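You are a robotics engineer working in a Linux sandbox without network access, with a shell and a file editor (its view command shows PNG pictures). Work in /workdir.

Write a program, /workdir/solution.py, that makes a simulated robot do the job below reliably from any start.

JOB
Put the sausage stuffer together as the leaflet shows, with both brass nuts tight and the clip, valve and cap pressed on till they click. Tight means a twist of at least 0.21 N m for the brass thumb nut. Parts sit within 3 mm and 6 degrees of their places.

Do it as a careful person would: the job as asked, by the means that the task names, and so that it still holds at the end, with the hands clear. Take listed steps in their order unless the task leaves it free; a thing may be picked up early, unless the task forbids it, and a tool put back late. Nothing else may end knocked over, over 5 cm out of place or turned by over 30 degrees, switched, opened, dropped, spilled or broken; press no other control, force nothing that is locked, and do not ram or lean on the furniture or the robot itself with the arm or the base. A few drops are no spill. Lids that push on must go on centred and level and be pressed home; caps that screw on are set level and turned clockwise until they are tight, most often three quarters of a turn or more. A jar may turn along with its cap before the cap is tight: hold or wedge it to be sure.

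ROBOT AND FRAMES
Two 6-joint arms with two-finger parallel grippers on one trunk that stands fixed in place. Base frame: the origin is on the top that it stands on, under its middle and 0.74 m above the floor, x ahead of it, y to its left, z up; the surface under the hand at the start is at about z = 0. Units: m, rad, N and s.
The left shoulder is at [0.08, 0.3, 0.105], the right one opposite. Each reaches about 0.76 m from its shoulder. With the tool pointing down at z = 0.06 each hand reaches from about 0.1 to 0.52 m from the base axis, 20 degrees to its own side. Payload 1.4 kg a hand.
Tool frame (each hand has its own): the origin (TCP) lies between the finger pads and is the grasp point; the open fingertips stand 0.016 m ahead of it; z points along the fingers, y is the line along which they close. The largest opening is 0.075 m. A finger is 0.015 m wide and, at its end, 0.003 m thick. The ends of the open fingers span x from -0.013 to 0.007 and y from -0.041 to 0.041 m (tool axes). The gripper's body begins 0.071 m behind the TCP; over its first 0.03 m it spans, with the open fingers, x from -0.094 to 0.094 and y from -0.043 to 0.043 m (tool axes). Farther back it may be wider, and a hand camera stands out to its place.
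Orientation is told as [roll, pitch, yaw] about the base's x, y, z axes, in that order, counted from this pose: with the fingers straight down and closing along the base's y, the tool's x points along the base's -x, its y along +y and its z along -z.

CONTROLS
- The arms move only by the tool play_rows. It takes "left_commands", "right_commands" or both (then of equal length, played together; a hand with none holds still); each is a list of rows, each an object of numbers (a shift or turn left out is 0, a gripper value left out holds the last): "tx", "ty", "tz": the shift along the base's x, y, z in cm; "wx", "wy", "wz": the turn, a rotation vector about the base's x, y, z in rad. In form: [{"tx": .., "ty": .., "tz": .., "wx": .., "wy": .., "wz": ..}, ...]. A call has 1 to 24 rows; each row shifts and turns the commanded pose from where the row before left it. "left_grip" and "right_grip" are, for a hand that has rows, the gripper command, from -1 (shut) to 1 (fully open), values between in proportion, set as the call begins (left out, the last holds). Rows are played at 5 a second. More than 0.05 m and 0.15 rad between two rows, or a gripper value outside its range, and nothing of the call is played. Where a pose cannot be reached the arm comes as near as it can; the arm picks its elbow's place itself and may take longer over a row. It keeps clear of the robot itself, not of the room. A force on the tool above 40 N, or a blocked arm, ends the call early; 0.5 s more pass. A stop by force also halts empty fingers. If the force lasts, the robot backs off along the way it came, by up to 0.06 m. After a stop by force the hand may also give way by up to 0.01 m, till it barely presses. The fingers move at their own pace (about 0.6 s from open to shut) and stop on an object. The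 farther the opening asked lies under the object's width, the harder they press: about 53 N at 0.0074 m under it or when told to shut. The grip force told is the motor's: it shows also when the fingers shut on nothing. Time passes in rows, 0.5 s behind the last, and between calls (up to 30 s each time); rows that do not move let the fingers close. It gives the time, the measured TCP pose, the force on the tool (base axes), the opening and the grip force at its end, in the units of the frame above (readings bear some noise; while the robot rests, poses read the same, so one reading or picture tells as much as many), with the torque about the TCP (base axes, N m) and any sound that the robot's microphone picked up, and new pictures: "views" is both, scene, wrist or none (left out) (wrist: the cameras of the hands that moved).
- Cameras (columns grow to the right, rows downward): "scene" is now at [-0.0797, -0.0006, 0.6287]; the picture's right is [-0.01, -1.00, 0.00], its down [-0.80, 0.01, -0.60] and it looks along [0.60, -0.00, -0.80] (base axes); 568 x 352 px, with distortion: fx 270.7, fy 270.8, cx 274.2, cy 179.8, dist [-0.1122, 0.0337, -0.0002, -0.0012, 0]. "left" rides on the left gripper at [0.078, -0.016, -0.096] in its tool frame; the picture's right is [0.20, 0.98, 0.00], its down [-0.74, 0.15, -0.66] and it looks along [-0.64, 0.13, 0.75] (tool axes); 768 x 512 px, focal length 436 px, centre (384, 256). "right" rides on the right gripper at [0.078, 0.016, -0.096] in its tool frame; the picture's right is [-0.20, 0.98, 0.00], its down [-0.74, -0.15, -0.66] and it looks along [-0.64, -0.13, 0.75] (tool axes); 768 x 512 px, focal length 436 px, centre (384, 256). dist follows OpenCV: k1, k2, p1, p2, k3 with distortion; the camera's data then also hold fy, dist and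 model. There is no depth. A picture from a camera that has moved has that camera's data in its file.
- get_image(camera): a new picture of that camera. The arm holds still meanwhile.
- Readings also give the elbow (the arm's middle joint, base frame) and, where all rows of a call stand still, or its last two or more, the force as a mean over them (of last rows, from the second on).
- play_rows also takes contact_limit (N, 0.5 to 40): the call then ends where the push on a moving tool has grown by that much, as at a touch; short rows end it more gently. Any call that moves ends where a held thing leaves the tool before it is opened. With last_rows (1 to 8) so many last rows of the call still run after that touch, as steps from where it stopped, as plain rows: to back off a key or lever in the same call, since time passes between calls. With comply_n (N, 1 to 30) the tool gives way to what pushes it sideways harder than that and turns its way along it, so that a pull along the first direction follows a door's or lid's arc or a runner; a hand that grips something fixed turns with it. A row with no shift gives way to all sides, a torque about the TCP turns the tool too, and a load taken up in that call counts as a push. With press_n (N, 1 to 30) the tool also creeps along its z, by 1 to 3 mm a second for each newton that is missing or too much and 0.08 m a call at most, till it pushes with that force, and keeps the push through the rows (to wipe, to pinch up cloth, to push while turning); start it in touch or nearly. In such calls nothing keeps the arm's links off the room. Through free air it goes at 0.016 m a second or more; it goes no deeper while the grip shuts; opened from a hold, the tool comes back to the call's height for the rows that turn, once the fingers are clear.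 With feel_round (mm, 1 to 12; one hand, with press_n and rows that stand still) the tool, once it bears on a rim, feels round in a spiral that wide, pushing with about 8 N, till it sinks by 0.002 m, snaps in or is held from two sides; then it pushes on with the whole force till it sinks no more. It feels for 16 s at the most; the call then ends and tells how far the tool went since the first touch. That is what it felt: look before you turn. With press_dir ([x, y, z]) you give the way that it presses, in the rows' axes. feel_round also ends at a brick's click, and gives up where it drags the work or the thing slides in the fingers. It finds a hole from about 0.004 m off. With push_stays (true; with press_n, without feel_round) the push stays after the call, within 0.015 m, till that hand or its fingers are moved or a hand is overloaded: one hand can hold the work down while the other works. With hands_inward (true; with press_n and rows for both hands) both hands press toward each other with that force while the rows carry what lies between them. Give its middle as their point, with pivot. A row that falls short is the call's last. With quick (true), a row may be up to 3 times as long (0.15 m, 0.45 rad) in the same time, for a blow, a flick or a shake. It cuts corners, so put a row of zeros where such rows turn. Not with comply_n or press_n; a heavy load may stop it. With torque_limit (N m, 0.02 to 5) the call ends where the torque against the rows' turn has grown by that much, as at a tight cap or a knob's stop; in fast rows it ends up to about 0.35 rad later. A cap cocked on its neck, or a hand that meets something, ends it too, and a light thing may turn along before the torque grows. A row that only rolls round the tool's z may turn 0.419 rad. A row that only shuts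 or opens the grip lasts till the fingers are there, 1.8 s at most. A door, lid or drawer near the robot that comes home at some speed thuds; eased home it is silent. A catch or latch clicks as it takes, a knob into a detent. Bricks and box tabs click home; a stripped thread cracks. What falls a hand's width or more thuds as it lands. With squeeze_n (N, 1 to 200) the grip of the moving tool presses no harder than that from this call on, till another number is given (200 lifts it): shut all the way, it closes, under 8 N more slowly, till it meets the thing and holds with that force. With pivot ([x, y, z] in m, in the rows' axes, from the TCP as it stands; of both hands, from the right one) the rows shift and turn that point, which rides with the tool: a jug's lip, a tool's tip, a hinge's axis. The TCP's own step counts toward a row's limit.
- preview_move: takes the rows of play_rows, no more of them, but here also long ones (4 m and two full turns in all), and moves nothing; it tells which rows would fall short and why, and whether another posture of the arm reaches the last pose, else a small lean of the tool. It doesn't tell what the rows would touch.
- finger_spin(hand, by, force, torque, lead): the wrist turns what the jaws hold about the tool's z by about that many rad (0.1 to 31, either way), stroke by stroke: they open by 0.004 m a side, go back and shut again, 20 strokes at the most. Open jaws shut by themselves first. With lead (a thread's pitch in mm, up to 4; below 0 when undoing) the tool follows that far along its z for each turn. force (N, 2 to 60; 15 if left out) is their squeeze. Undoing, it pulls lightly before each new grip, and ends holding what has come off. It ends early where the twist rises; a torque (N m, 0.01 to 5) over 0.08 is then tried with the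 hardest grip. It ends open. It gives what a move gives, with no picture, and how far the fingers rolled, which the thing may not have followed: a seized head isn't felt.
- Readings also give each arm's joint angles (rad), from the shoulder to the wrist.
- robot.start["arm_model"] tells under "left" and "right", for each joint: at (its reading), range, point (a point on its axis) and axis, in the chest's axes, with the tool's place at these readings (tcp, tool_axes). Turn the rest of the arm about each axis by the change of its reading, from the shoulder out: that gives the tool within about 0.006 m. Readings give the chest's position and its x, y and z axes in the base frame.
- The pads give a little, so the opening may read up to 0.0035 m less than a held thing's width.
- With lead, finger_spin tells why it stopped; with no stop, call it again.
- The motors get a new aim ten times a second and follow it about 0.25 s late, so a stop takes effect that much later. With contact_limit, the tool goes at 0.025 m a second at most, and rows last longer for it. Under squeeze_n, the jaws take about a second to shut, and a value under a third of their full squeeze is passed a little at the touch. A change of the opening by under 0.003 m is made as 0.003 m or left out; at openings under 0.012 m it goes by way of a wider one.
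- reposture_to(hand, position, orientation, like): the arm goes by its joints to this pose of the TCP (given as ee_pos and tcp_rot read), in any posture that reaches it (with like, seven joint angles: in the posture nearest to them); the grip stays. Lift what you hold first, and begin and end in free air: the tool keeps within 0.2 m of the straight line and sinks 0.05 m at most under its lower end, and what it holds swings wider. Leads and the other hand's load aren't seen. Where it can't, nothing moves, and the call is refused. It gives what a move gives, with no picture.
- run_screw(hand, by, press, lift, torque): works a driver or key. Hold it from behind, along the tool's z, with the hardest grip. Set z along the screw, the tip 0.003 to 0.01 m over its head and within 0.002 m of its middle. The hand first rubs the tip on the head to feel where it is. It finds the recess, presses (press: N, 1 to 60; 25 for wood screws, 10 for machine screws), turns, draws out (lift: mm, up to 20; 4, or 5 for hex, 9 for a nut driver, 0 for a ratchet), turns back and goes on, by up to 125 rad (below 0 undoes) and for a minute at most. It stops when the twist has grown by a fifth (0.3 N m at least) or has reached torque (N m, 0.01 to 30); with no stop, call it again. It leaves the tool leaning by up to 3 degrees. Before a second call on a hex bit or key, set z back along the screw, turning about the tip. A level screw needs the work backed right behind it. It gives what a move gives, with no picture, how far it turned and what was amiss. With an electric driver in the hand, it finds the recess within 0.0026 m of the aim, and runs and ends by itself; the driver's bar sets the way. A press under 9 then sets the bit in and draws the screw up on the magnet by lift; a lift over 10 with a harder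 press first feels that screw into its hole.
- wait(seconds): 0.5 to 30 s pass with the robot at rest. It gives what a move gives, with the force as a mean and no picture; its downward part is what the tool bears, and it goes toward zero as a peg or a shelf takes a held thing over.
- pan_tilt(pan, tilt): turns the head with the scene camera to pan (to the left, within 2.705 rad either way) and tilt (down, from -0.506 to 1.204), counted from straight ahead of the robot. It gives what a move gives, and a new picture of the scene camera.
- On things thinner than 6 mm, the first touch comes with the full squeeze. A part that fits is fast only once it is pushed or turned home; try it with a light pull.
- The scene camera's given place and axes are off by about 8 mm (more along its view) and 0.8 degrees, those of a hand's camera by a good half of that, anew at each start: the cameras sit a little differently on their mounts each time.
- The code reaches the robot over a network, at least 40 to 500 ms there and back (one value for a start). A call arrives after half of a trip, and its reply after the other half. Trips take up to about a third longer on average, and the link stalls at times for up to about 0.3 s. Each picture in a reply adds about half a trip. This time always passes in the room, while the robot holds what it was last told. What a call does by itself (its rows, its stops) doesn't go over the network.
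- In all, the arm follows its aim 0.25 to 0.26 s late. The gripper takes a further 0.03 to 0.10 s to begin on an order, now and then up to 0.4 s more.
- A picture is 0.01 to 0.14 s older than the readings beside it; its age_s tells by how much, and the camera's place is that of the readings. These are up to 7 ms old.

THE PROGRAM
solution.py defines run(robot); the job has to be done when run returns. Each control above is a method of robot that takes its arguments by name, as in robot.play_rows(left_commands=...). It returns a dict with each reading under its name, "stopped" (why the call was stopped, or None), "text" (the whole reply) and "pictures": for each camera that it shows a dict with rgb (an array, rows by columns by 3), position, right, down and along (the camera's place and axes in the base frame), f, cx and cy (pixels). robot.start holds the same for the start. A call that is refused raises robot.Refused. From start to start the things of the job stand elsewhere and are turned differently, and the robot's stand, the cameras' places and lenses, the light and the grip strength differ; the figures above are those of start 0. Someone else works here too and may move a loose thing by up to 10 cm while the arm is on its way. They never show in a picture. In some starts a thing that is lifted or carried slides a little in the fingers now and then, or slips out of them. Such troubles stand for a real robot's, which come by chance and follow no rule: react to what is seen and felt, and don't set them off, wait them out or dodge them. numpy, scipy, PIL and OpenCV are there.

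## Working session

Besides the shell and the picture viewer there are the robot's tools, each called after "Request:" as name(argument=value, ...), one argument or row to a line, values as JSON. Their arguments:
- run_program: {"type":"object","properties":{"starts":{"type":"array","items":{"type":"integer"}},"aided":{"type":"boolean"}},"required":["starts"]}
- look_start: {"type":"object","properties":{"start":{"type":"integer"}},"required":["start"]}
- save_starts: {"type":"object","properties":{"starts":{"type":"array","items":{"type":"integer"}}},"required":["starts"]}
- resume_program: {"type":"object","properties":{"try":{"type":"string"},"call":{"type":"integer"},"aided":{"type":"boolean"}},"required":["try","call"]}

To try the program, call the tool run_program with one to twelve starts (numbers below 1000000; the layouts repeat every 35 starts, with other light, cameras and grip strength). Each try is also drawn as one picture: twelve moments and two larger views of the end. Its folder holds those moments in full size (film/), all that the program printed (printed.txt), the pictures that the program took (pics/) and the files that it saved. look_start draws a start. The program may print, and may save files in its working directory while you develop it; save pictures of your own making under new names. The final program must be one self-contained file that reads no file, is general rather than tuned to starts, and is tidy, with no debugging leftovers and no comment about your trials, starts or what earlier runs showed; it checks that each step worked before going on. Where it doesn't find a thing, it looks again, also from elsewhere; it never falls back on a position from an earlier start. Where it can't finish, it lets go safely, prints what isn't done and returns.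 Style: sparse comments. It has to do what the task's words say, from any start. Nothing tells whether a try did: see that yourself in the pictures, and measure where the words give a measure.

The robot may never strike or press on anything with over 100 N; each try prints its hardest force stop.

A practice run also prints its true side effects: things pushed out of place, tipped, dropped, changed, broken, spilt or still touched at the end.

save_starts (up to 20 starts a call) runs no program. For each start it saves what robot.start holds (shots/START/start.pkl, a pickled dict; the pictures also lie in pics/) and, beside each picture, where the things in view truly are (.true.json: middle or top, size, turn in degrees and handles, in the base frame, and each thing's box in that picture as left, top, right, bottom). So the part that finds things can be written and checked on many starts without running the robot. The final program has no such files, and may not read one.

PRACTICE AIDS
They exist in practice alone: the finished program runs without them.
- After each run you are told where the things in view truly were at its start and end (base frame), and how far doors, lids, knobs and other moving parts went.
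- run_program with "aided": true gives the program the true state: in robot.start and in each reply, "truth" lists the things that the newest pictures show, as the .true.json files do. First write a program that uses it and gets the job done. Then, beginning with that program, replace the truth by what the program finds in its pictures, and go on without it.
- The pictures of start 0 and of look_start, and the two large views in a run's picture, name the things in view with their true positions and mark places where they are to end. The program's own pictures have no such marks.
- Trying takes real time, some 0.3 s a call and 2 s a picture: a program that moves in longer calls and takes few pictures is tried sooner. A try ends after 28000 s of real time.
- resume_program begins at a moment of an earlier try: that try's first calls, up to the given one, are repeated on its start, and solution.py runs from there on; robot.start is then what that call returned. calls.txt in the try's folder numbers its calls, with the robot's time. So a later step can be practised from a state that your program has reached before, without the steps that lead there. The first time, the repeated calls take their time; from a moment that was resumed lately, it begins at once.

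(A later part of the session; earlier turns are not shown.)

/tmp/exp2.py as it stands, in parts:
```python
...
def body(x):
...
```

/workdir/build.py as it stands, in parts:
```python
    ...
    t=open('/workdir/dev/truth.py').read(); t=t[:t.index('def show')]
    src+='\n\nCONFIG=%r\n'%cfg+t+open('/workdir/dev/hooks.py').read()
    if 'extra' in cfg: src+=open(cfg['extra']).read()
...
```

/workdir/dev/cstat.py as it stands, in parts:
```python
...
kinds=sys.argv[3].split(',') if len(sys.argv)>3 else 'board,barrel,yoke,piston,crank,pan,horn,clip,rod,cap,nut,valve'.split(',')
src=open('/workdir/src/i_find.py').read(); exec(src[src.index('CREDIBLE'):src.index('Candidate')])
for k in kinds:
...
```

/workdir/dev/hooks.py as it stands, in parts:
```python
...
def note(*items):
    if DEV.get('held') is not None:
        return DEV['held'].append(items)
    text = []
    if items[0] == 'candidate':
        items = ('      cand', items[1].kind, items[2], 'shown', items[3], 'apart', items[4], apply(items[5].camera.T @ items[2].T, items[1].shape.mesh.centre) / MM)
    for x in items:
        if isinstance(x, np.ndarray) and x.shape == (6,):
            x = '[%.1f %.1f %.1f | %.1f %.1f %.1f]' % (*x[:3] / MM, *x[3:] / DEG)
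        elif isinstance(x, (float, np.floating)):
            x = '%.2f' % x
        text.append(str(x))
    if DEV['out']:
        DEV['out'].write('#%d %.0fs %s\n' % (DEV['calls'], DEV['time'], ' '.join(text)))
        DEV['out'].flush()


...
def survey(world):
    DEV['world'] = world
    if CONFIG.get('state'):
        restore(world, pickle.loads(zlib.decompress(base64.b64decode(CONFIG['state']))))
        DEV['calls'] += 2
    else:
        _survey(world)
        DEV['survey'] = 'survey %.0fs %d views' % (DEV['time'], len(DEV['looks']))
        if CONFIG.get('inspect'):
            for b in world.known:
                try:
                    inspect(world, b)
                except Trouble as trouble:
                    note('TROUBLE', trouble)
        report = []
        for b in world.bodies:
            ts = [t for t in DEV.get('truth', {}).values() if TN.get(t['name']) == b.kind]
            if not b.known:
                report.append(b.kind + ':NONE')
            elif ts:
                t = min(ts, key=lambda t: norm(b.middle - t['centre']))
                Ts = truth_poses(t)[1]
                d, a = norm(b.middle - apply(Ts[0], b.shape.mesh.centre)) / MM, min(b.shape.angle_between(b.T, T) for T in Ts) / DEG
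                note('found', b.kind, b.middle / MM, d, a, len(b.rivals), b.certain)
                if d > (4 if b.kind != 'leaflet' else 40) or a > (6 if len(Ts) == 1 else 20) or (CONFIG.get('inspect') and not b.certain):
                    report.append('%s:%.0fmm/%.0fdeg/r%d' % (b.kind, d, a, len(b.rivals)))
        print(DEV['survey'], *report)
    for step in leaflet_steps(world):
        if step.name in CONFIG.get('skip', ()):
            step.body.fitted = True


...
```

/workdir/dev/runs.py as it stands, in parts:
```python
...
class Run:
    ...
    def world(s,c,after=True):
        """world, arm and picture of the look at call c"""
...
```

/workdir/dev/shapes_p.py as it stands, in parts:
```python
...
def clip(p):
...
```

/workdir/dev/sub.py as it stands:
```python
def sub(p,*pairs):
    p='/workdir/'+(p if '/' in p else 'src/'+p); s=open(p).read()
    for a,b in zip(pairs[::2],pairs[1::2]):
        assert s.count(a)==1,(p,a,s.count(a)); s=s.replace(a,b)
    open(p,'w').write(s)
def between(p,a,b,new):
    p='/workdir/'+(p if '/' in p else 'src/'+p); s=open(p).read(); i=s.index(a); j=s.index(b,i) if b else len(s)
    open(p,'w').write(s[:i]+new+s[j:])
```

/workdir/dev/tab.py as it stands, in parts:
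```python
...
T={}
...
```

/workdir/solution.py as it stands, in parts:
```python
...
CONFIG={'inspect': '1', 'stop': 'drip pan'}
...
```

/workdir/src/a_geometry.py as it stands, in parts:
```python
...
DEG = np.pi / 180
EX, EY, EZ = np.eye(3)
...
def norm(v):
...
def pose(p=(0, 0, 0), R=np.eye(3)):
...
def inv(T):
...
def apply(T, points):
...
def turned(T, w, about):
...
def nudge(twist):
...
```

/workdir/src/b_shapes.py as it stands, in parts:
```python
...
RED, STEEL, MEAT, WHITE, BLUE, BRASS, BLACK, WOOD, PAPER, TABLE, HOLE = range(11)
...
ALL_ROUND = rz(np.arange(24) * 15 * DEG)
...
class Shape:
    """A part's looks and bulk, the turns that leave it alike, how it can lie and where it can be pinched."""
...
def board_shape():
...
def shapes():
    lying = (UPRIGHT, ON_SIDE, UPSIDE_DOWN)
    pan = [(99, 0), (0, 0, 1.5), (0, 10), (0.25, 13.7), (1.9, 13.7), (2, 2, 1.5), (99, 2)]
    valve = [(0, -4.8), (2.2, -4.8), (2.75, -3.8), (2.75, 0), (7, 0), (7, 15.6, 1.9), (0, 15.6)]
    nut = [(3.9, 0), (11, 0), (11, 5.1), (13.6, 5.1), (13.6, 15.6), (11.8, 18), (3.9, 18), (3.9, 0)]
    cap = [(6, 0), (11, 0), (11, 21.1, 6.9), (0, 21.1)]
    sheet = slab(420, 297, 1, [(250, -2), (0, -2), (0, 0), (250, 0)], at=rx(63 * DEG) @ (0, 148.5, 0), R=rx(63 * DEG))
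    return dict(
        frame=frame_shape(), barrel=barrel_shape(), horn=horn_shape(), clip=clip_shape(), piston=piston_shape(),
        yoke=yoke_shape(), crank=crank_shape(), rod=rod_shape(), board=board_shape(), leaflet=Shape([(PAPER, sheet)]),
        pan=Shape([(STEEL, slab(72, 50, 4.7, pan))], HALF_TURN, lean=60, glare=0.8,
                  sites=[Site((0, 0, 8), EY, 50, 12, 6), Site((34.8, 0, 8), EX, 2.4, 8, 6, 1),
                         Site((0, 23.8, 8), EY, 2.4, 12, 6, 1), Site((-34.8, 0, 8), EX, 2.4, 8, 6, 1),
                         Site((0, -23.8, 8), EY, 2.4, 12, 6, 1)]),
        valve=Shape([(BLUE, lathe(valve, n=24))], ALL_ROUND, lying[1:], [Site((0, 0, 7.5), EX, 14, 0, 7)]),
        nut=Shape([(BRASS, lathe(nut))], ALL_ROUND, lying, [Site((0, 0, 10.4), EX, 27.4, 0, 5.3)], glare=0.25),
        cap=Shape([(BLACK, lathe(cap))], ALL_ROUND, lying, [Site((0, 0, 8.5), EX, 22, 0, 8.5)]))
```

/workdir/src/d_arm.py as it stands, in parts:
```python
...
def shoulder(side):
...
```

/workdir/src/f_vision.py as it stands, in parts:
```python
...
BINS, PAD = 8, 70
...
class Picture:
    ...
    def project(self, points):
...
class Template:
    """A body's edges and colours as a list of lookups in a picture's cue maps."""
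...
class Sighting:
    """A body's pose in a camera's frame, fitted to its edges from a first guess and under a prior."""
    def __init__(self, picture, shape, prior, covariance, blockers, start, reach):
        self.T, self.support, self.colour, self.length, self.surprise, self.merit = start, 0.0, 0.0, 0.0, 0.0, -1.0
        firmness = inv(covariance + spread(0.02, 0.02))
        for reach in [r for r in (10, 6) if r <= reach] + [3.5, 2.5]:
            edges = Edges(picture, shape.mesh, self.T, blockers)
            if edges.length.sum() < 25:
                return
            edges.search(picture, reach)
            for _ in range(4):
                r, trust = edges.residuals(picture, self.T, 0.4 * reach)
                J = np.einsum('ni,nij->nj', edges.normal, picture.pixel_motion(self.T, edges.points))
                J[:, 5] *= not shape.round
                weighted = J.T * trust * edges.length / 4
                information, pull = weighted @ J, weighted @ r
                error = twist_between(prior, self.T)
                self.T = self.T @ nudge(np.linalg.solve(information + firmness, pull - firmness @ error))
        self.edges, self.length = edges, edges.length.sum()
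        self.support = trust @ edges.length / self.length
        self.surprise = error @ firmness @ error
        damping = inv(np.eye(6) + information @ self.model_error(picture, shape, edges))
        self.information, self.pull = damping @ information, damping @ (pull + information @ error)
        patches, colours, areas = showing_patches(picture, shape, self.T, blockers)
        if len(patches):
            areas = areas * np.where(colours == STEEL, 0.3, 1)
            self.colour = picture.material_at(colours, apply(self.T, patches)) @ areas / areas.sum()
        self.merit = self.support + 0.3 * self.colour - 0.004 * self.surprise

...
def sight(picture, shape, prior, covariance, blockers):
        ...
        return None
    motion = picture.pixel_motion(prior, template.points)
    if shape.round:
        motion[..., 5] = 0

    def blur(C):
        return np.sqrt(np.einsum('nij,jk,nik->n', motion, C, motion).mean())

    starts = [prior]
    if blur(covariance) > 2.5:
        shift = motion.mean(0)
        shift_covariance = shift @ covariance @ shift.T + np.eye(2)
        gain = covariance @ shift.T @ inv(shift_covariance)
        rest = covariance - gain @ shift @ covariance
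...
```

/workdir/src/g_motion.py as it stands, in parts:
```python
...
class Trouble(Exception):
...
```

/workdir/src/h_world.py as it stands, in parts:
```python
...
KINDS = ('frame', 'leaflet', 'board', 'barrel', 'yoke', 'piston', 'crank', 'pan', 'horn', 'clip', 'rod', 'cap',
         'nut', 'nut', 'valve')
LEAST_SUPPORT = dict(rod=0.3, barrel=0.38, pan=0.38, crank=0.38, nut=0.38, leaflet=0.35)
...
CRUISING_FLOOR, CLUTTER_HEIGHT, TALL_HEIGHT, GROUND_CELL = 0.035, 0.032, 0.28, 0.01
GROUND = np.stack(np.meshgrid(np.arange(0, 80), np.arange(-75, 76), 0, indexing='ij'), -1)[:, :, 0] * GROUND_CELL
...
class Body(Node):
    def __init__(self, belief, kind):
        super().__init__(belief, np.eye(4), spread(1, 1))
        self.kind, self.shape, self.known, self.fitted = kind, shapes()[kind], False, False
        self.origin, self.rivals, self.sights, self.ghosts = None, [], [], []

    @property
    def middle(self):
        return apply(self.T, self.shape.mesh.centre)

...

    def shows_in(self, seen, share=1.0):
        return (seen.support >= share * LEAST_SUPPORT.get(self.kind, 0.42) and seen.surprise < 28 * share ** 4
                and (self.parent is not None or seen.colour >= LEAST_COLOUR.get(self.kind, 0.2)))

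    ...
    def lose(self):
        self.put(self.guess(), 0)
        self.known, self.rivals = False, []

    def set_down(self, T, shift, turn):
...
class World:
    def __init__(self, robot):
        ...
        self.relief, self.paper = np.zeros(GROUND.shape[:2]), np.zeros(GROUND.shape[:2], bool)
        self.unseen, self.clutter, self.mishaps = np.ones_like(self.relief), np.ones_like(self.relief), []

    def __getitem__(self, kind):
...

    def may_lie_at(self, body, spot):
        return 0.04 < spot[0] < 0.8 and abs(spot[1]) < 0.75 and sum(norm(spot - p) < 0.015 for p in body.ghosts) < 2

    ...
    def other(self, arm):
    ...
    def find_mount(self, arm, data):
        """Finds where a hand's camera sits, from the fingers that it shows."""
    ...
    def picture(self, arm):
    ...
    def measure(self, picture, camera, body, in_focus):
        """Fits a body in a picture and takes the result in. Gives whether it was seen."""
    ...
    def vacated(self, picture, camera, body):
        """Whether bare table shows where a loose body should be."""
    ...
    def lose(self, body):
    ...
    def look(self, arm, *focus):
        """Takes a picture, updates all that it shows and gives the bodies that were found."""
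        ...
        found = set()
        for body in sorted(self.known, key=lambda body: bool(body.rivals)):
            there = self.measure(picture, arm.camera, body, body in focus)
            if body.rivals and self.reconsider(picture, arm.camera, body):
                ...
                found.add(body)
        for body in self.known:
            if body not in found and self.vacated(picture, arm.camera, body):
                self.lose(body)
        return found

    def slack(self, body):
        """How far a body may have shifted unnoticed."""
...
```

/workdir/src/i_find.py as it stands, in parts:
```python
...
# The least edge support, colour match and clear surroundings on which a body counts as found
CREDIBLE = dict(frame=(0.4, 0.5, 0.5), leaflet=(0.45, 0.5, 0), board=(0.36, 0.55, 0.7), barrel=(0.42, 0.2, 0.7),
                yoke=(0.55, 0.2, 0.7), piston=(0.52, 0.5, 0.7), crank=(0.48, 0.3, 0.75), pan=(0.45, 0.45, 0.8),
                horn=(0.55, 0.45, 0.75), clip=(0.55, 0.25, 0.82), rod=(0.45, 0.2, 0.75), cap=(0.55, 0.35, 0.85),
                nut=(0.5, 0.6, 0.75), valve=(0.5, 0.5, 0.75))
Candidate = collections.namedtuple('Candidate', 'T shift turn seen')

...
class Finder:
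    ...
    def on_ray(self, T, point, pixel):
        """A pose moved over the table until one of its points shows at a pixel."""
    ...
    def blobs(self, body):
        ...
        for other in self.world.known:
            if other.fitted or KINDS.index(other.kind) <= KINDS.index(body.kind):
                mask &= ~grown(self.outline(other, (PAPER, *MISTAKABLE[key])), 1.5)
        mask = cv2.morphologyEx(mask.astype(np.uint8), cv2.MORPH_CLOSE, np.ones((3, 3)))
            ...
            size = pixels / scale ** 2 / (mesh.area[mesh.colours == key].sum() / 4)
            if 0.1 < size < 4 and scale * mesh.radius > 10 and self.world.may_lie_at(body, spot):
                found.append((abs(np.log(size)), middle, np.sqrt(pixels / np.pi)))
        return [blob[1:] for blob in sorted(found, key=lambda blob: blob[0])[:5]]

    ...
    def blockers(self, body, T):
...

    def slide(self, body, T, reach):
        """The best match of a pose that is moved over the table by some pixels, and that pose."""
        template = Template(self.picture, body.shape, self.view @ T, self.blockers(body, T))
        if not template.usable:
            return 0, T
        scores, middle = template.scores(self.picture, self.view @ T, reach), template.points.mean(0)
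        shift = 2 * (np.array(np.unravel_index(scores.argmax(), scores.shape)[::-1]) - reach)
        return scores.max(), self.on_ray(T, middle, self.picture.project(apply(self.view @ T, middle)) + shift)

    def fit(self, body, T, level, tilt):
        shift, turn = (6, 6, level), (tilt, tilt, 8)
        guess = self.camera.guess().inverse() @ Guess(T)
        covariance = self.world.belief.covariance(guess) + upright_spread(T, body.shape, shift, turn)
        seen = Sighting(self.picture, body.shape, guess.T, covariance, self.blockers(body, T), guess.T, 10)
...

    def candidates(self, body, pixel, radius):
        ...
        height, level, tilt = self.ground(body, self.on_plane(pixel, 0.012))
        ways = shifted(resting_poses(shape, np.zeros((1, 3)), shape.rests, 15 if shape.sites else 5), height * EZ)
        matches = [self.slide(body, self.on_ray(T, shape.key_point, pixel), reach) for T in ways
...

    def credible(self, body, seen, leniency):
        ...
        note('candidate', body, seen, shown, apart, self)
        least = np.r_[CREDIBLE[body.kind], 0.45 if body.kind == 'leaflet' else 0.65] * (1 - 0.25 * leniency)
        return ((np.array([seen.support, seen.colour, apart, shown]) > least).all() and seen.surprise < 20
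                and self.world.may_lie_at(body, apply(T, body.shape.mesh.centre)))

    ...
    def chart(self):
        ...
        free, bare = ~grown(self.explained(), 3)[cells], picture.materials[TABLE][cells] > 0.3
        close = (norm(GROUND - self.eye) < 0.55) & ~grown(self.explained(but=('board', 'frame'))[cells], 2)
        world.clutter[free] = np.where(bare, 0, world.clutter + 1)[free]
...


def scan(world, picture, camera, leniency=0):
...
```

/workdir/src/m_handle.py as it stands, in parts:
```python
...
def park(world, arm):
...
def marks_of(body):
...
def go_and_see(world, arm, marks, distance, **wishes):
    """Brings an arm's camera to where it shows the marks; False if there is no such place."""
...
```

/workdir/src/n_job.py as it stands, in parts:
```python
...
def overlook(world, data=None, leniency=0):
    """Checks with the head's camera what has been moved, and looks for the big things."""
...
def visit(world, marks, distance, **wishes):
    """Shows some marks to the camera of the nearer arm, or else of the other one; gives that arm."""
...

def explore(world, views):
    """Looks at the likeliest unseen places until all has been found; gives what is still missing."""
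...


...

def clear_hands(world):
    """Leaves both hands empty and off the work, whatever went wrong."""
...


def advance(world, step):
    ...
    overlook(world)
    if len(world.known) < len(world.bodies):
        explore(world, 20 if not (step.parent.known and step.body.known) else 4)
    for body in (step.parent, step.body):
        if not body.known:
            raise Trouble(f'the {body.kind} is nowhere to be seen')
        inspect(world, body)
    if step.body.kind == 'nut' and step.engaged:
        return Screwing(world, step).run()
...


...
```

View /tmp/m.png

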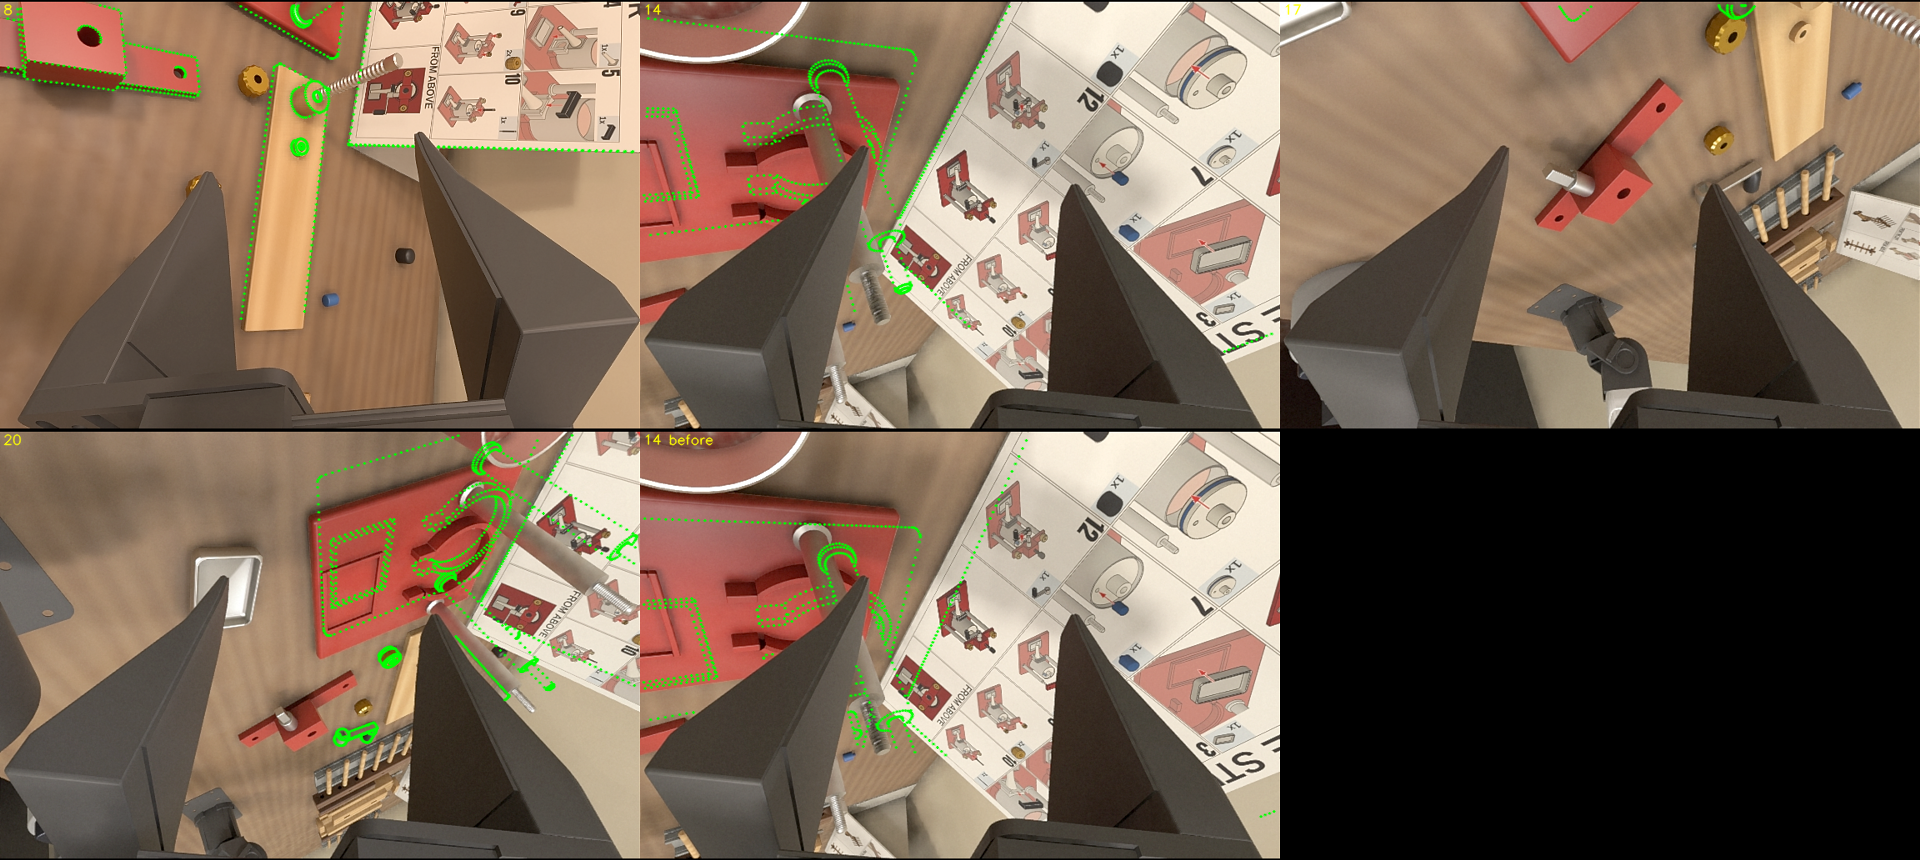

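```bash
cd /workdir; python3 - <<'E'
import sys; sys.path.insert(0,'dev')
from sub import *
between('f_vision.py',"    starts = [prior]\n    if blur(covariance) > 2.5:",None,'''    starts, width = [prior], blur(covariance)
    if width > 2.5:
        shift = motion.mean(0)
        shift_covariance = shift @ covariance @ shift.T + np.eye(2)
        gain = covariance @ shift.T @ inv(shift_covariance)
        rest = covariance - gain @ shift @ covariance
        reach = int(min(1.7 * np.sqrt(np.linalg.eigvalsh(shift_covariance)[1]) + 2, PAD - 5))
        shifts = 2.0 * np.stack(np.meshgrid(*[np.arange(-reach, reach + 1)] * 2), -1)
        penalty = 0.004 * np.einsum('yxi,ij,yxj->yx', shifts, inv(shift_covariance), shifts)
        rng, found, seeds, scale = np.random.default_rng(0), [], np.zeros((1, 6)), 1
        while not found or scale * blur(rest) > 1.5:
            draws = rng.multivariate_normal(np.zeros(6), rest, int(min(2 * blur(rest) ** 2 + 1, 80)), 'ignore')
            draws[0] = 0
            for draw in scale * draws + np.resize(seeds, draws.shape):
                draw[5] *= not shape.round
                scores = template.scores(picture, prior @ nudge(draw), reach) - penalty
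                found.append((scores.max(), draw, gain @ shifts.reshape(-1, 2)[scores.argmax()]))
            found.sort(key=lambda item: -item[0])
            seeds, scale = np.array([draw for _, draw, _ in found[:5]]), scale / 2
        starts = [prior @ nudge(draw + twist) for _, draw, twist in found[:3]]
    reach = 10 if width > 12 else 6 if width > 1.2 else 0
    best = max((Sighting(picture, shape, prior, covariance, blockers, start, reach) for start in starts),
               key=lambda seen: seen.merit)
    best.latitude = np.clip((width - 4) / 10, 0, 1)
    return best
''')
sub('h_world.py',"""        return (seen.support >= share * LEAST_SUPPORT.get(self.kind, 0.42) and seen.surprise < 28 * share ** 4
""","""        least = share * LEAST_SUPPORT.get(self.kind, 0.42) + 0.13 * seen.latitude
        return (seen.support >= least and seen.surprise < 28 * share ** 4
""","""        for body in sorted(self.known, key=lambda body: bool(body.rivals)):
""","""        for body in sorted(self.known, key=lambda body: (body.kind == 'leaflet', bool(body.rivals), body.kind == 'board')):
            if body.kind == 'leaflet' and not found:
                break
""")
sub('f_vision.py',"""        self.T, self.support, self.colour, self.length, self.surprise, self.merit = start, 0.0, 0.0, 0.0, 0.0, -1.0
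""","""        self.T, self.merit = start, -1.0
        self.support = self.colour = self.length = self.surprise = self.latitude = 0.0
""")
sub('b_shapes.py',"leaflet=Shape([(PAPER, sheet)]),","\n        leaflet=Shape([(PAPER, sheet)], glare=3),")
between('i_find.py',"CREDIBLE = ","Candidate =","""CREDIBLE = dict(frame=(0.52, 0.5, 0.5), leaflet=(0.56, 0.5, 0), board=(0.53, 0.45, 0.7), barrel=(0.5, 0.2, 0.7),
                yoke=(0.68, 0.2, 0.7), piston=(0.62, 0.5, 0.65), crank=(0.55, 0.3, 0.65), pan=(0.54, 0.45, 0.7),
                horn=(0.62, 0.45, 0.7), clip=(0.63, 0.25, 0.8), rod=(0.54, 0.2, 0.85), cap=(0.7, 0.35, 0.75),
                nut=(0.52, 0.5, 0.7), valve=(0.55, 0.5, 0.7))
CLOSE = 0.42
""")
sub('i_find.py',"""            if other.fitted or KINDS.index(other.kind) <= KINDS.index(body.kind):
""","""            earlier = KINDS.index(other.kind) <= KINDS.index(body.kind)
            if (other.fitted or earlier) and (body.kind, other.kind) != ('barrel', 'leaflet'):
""","""            if 0.1 < size < 4 and scale * mesh.radius > 10 and self.world.may_lie_at(body, spot):
""","""            close = self.camera is self.world.head or norm(spot - self.eye) < CLOSE + 1.5 * mesh.radius
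            if 0.1 < size < 4 and close and self.world.may_lie_at(body, spot):
""","shape.rests, 15 if shape.sites else 5)","shape.rests, 15)",
"""        least = np.r_[CREDIBLE[body.kind], 0.45 if body.kind == 'leaflet' else 0.65] * (1 - 0.25 * leniency)
""","""        least = np.r_[CREDIBLE[body.kind], 0.65 if body.shape.sites else 0.5] * (1 - 0.25 * leniency)
        least[0] += -0.1 * (self.camera is self.world.head) + 0.12 * (body.kind == 'rod' and T[2, 2] < 0.5)
""","(norm(GROUND - self.eye) < 0.55)","(norm(GROUND - self.eye) < CLOSE)")
between('i_find.py',"    def slide(","    def fit(",'''    def slide(self, body, T, reach):
        """The best match of a pose that is moved over the table by some pixels and turned a little, and that pose."""
        template = Template(self.picture, body.shape, self.view @ T, self.blockers(body, T))
        if not template.usable:
            return 0, T
        middle = template.points.mean(0)
        poses = [turned(T, angle * DEG * EZ, apply(T, middle)) for angle in (0, -5, 5)]
        scores = np.array([template.scores(self.picture, self.view @ P, reach) for P in poses])
        k, y, x = np.unravel_index(scores.argmax(), scores.shape)
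        pixel = self.picture.project(apply(self.view @ T, middle)) + 2 * np.array([x - reach, y - reach])
        return scores.max(), self.on_ray(poses[k], middle, pixel)

''')
E
grep -n "def turned" -A6 src/a_geometry.py; grep -n "leaflet=Shape" -B3 src/b_shapes.py; python3 - <<'E'
import sys; sys.path.insert(0,'/workdir/dev')
import os; os.chdir('/workdir')
import tab
for i in (19,33,20,1,26,31,24,21,25):
    print(i,[(t['name'].split()[-1],[int(v*1000) for v in t['centre']]) for t in tab.T[i] if t['name'] in ('leaflet','brass thumb nut','air valve','rod cap','stuffer frame','parts board')])
E
```

```text
70:def turned(T, w, about):
71-    R = rot(w)
72-    return pose(about + R @ (T[:3, 3] - about), R @ T[:3, :3])
73-
74-
75-def skew(v):
76-    return np.array([[0, -v[2], v[1]], [v[2], 0, -v[0]], [-v[1], v[0], 0]])
130-    return dict(
131-        frame=frame_shape(), barrel=barrel_shape(), horn=horn_shape(), clip=clip_shape(), piston=piston_shape(),
132-        yoke=yoke_shape(), crank=crank_shape(), rod=rod_shape(), board=board_shape(), 
133:        leaflet=Shape([(PAPER, sheet)], glare=3),
19 [('frame', [365, 38, 86]), ('valve', [212, -32, 7]), ('nut', [574, -156, 9]), ('nut', [400, -268, 19]), ('cap', [338, -347, 11]), ('board', [419, -215, 17])]
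33 [('frame', [387, 32, 86]), ('valve', [386, -295, 7]), ('nut', [593, -169, 9]), ('nut', [315, -206, 9]), ('cap', [499, -174, 11]), ('board', [438, -225, 17])]
20 [('frame', [359, 41, 86]), ('valve', [518, -393, 7]), ('nut', [503, -83, 13]), ('nut', [378, -344, 9]), ('cap', [265, -102, 11]), ('board', [450, -209, 17])]
1 [('frame', [414, 62, 86]), ('valve', [351, -122, 7]), ('nut', [544, -247, 9]), ('nut', [389, -255, 12]), ('cap', [357, -329, 11]), ('board', [438, -225, 17])]
26 [('frame', [345, 244, 86]), ('valve', [520, 265, 7]), ('nut', [529, -36, 9]), ('nut', [362, 62, 14]), ('cap', [398, -129, 21])]
31 [('frame', [409, 6, 86]), ('valve', [238, -315, 7]), ('nut', [370, -329, 14]), ('nut', [505, -369, 9]), ('cap', [537, -302, 11]), ('board', [430, -285, 17])]
24 [('frame', [338, 142, 86]), ('valve', [489, -132, 7]), ('nut', [449, -244, 19]), ('nut', [356, -228, 9]), ('cap', [532, -153, 11])]
21 [('frame', [390, -39, 86]), ('valve', [482, -160, 7]), ('nut', [321, -185, 9]), ('nut', [660, -350, 9]), ('cap', [205, -177, 11]), ('board', [424, -362, 17])]
25 [('frame', [381, 58, 86]), ('valve', [395, -346, 7]), ('nut', [448, -350, 19]), ('nut', [512, -228, 9]), ('cap', [229, -77, 11]), ('board', [438, -225, 17])]
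```

```bash
cd /workdir; python3 - <<'E'
import sys; sys.path.insert(0,'dev')
from sub import *
sub('b_shapes.py',"board=board_shape(), \n","board=board_shape(),\n")
between('n_job.py',"def explore(","def clear_hands(",'''def likeliest_spot(world):
    """Where on the table, of all that has not been seen well, a missing part most likely lies."""
    frame, leaflet = world['frame'], world['leaflet']
    x, y = GROUND[..., 0], GROUND[..., 1] - frame.known * frame.middle[1]
    likely = np.exp(-((x - 0.37) / 0.3) ** 4 - (y / 0.45) ** 4) * (x > 0.07) * (world.relief < TALL_HEIGHT)
    for side in (1, -1):
        likely[norm((GROUND - shoulder(side))[..., :2]) < 0.07] = 0
    for body, middle, size in ((frame, (0, -0.045), (0.09, 0.105)), (leaflet, (0, 0.15), (0.18, 0.15))):
        if body.known:
            likely[(abs(apply(inv(body.T), GROUND)[..., :2] - middle) < size).all(-1)] *= 0.03
    interest = ndimage.gaussian_filter(world.unseen * likely, 5) * (likely > 0.04)
    return GROUND.reshape(-1, 3)[interest.argmax()]


def search(world, leniency):
    spot = likeliest_spot(world)
    world.unseen *= 1 - 0.5 * np.exp(-(norm(GROUND - spot) / 0.1) ** 2)
    before = [sight for place, sight in world.searched if norm(place - spot) < 0.1]
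    arm = visit(world, spot + 0.06 * ALL_ROUND[::3, 0], 0.3, unlike=before[-2:])
    note('search', spot, arm and arm.name)
    if arm:
        world.look(arm)
        scan(world, world.latest, arm.camera, leniency)
        world.searched.append((spot, spot - arm.camera.T[:3, 3]))


def inspect(world, body, leniency=0):
    """Looks at a body from another side, to make plain where and how it lies."""
    body.inspections += 1
    arm = visit(world, marks_of(body), 0.16 + body.shape.mesh.radius, unlike=body.sights[-4:], subject=body)
    note('inspect', body.kind, arm and arm.name)
    if arm:
        if body not in world.look(arm, body):
            world.lose(body)
        scan(world, world.latest, arm.camera, leniency)


def explore(world, wanted, views):
    """Looks about until the wanted bodies have been found and all finds have been confirmed."""
    for count in range(views):
        doubtful = [body for body in world.known if body.kind != 'leaflet' and not body.certain and body.inspections < 3]
        missing, leniency = not all(body.known for body in wanted), np.clip(count / 10 - 1.5, 0, 1)
        if missing and (not doubtful or count < 8 or count % 3 == 0):
            search(world, leniency)
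        elif doubtful:
            inspect(world, min(doubtful, key=lambda body: min(norm(body.middle - a.T[:3, 3]) for a in world.arms)),
                    leniency)
        else:
            break


def anchor(world, arm):
    """Shows the frame to an arm's camera, which tells how far the arm is from its readings."""
    frame, tried = world['frame'], []
    park(world, world.other(arm))
    while frame.known and len(tried) < 4 and go_and_see(world, arm, marks_of(frame), 0.33, unlike=tried, subject=frame):
        tried.append(frame.middle - arm.camera.T[:3, 3])
        if world.measure(world.picture(arm), arm.camera, frame, False):
            world.look(arm)
            scan(world, world.latest, arm.camera)
            return


def survey(world):
    for arm in world.arms:
        world.find_mount(arm, world.robot.start['pictures'][arm.name])
    overlook(world, world.robot.start['pictures']['scene'])
    for arm in world.arms:
        park(world, arm)
    overlook(world)
    explore(world, [world['frame']], 0 if world['frame'].known else 12)
    for arm in world.arms:
        anchor(world, arm)
    explore(world, world.parts, 45)


''')
sub('n_job.py',"""    if len(world.known) < len(world.bodies):
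        explore(world, 20 if not (step.parent.known and step.body.known) else 4)
    for body in (step.parent, step.body):
        if not body.known:
            raise Trouble(f'the {body.kind} is nowhere to be seen')
        inspect(world, body)
""","""    explore(world, world.parts, 6)
    explore(world, (step.parent, step.body), 30)
    for body in (step.parent, step.body):
        if not body.known:
            raise Trouble(f'the {body.kind} is nowhere to be seen')
""")
sub('h_world.py',"""        self.origin, self.rivals, self.sights, self.ghosts = None, [], [], []
""","""        self.origin, self.rivals, self.sights, self.ghosts, self.inspections = None, [], [], [], 0
""","""        self.known, self.rivals = False, []
""","""        self.known, self.rivals, self.inspections = False, [], 0
""","""        self.unseen, self.clutter, self.mishaps = np.ones_like(self.relief), np.ones_like(self.relief), []
""","""        self.unseen, self.clutter = np.ones_like(self.relief), np.ones_like(self.relief)
        self.parts = [body for body in self.bodies if body.kind not in ('leaflet', 'board')]
        self.mishaps, self.searched = [], []
""","""        for body in self.known:
            if body not in found and self.vacated(picture, arm.camera, body):
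                self.lose(body)
""","""        for body in self.known:
            twins = [other for other in self.known if other.kind == body.kind and other is not body
                     and norm(other.middle - body.middle) < 0.012 and body.parent is None]
            if twins or body not in found and self.vacated(picture, arm.camera, body):
                self.lose(body)
""")
sub('dev/hooks.py',"""        if CONFIG.get('inspect'):
            for b in world.known:
                try:
                    inspect(world, b)
                except Trouble as trouble:
                    note('TROUBLE', trouble)
""","","d > (4 if b.kind != 'leaflet' else 40)","d > (14 if b.kind != 'leaflet' else 40)","(CONFIG.get('inspect') and not b.certain)","(not b.certain and b.kind != 'leaflet')",
"""    if items[0] == 'candidate':
""","""    if items[0] == 'rivals' and not items[2]:
        return
    if items[0] == 'candidate':
""")
E
./build.py "stop=drip pan"; (python3 dev/head.py $(seq 0 16) > /tmp/h1.txt 2>&1 & python3 dev/head.py $(seq 17 27) $(seq 29 34) > /tmp/h2.txt 2>&1; wait); cat /tmp/h1.txt /tmp/h2.txt | cut -c1-120
```

```text
0 7s  frame:15/1/r0 leaflet:0.64,0.07 board:- barrel:- yoke:15/1/r1 []
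1 5s  frame:4/1/r0 leaflet:0.62,0.05 board:5/0/r1 barrel:- yoke:5/0/r0 []
2 6s  frame:3/0/r0 leaflet:0.61,0.16 board:0.44,-0.13 barrel:- yoke:2/0/r0 []
3 7s  frame:3/0/r0 leaflet:0.62,-0.04 board:1/0/r1 barrel:- yoke:4/0/r0 []
4 6s  frame:14/0/r0 leaflet:0.61,-0.01 board:- barrel:- yoke:15/0/r0 []
5 7s  frame:5/0/r0 leaflet:0.63,-0.01 board:8/180/r1 barrel:- yoke:5/0/r0 []
6 5s  frame:12/1/r0 leaflet:0.61,0.12 board:0.41,-0.12 barrel:- yoke:14/1/r0 []
7 6s  frame:12/1/r0 leaflet:0.60,0.08 board:14/0/r1 barrel:- yoke:10/1/r0 []
8 4s  frame:5/0/r0 leaflet:0.60,0.13 board:0.45,-0.11 barrel:- yoke:6/0/r0 []
9 3s  frame:6/1/r0 leaflet:0.62,-0.10 board:- barrel:- yoke:6/0/r0 []
10 6s  frame:6/0/r0 leaflet:0.62,-0.05 board:5/0/r1 barrel:- yoke:6/0/r0 []
11 6s  frame:16/1/r0 leaflet:0.59,0.10 board:16/1/r1 barrel:- yoke:16/0/r0 []
12 6s  frame:3/0/r0 leaflet:0.61,0.07 board:- barrel:- yoke:2/0/r0 []
13 7s  frame:3/1/r0 leaflet:0.61,0.12 board:0.44,-0.15 barrel:- yoke:4/0/r0 []
14 8s  frame:6/0/r0 leaflet:0.63,-0.02 board:6/0/r0 barrel:- yoke:4/0/r0 []
15 7s  frame:8/0/r0 leaflet:0.59,0.04 board:9/0/r1 barrel:- yoke:9/0/r0 []
16 8s  frame:11/0/r0 leaflet:0.63,0.24 board:0.45,-0.02 barrel:- yoke:11/0/r0 []
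17 7s  frame:4/1/r0 leaflet:0.62,0.07 board:6/0/r0 barrel:- yoke:6/0/r0 []
18 6s  frame:14/1/r0 leaflet:0.61,-0.05 board:17/0/r1 barrel:- yoke:17/0/r0 []
19 7s  frame:11/0/r0 leaflet:0.60,0.10 board:12/1/r1 barrel:- yoke:11/0/r0 []
20 9s  frame:4/1/r0 leaflet:0.61,0.06 board:6/180/r1 barrel:- yoke:5/0/r0 []
21 9s  frame:10/1/r0 leaflet:0.61,-0.07 board:10/1/r1 barrel:- yoke:9/0/r0 []
22 4s  frame:4/1/r0 leaflet:0.62,0.25 board:0.44,-0.02 barrel:- yoke:- []
23 5s  frame:2/0/r0 leaflet:0.62,0.08 board:4/1/r1 barrel:- yoke:4/1/r0 []
24 6s  frame:6/0/r0 leaflet:0.60,0.20 board:0.44,-0.13 barrel:- yoke:7/0/r0 []
25 6s  frame:7/0/r0 leaflet:0.61,0.01 board:8/0/r1 barrel:- yoke:7/1/r0 []
26 6s  frame:12/1/r0 leaflet:0.63,0.28 board:0.40,-0.04 barrel:- yoke:7/1/r0 []
27 6s  frame:10/0/r0 leaflet:0.62,0.00 board:9/1/r1 barrel:- yoke:12/0/r0 []
29 6s  frame:9/0/r0 leaflet:0.61,0.20 board:- barrel:- yoke:8/0/r0 []
30 6s  frame:12/0/r0 leaflet:0.64,0.17 board:0.44,-0.15 barrel:- yoke:12/0/r0 []
31 6s  frame:17/1/r0 leaflet:0.65,-0.02 board:- barrel:- yoke:16/1/r0 []
32 7s  frame:2/0/r0 leaflet:0.62,-0.07 board:1/1/r1 barrel:- yoke:3/0/r0 []
33 7s  frame:5/0/r0 leaflet:0.61,0.09 board:6/0/r1 barrel:- yoke:7/1/r0 []
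34 5s  frame:12/1/r0 leaflet:0.60,0.14 board:0.43,-0.14 barrel:- yoke:13/1/r0 []
```

```bash
cd /workdir; python3 - <<'E'
import sys; sys.path.insert(0,'dev')
from sub import *
between('h_world.py',"    def may_lie_at(","    @property\n    def floor","")
sub('i_find.py',"""            if 0.1 < size < 4 and close and self.world.may_lie_at(body, spot):
""","""            if 0.1 < size < 4 and close and 0.04 < spot[0] < 0.8 and abs(spot[1]) < 0.75:
""","""        least[0] += -0.1 * (self.camera is self.world.head) + 0.12 * (body.kind == 'rod' and T[2, 2] < 0.5)
        return ((np.array([seen.support, seen.colour, apart, shown]) > least).all() and seen.surprise < 20
                and self.world.may_lie_at(body, apply(T, body.shape.mesh.centre)))
""","""        least[0] += (0.05 * sum(norm(apply(T, body.shape.mesh.centre) - ghost) < 0.02 for ghost in body.ghosts)
                     + 0.12 * (body.kind == 'rod' and T[2, 2] < 0.5) - 0.1 * (self.camera is self.world.head))
        return (np.array([seen.support, seen.colour, apart, shown]) > least).all() and seen.surprise < 20
""")
E
./build.py "stop=drip pan"
```

```text
(no output)
```

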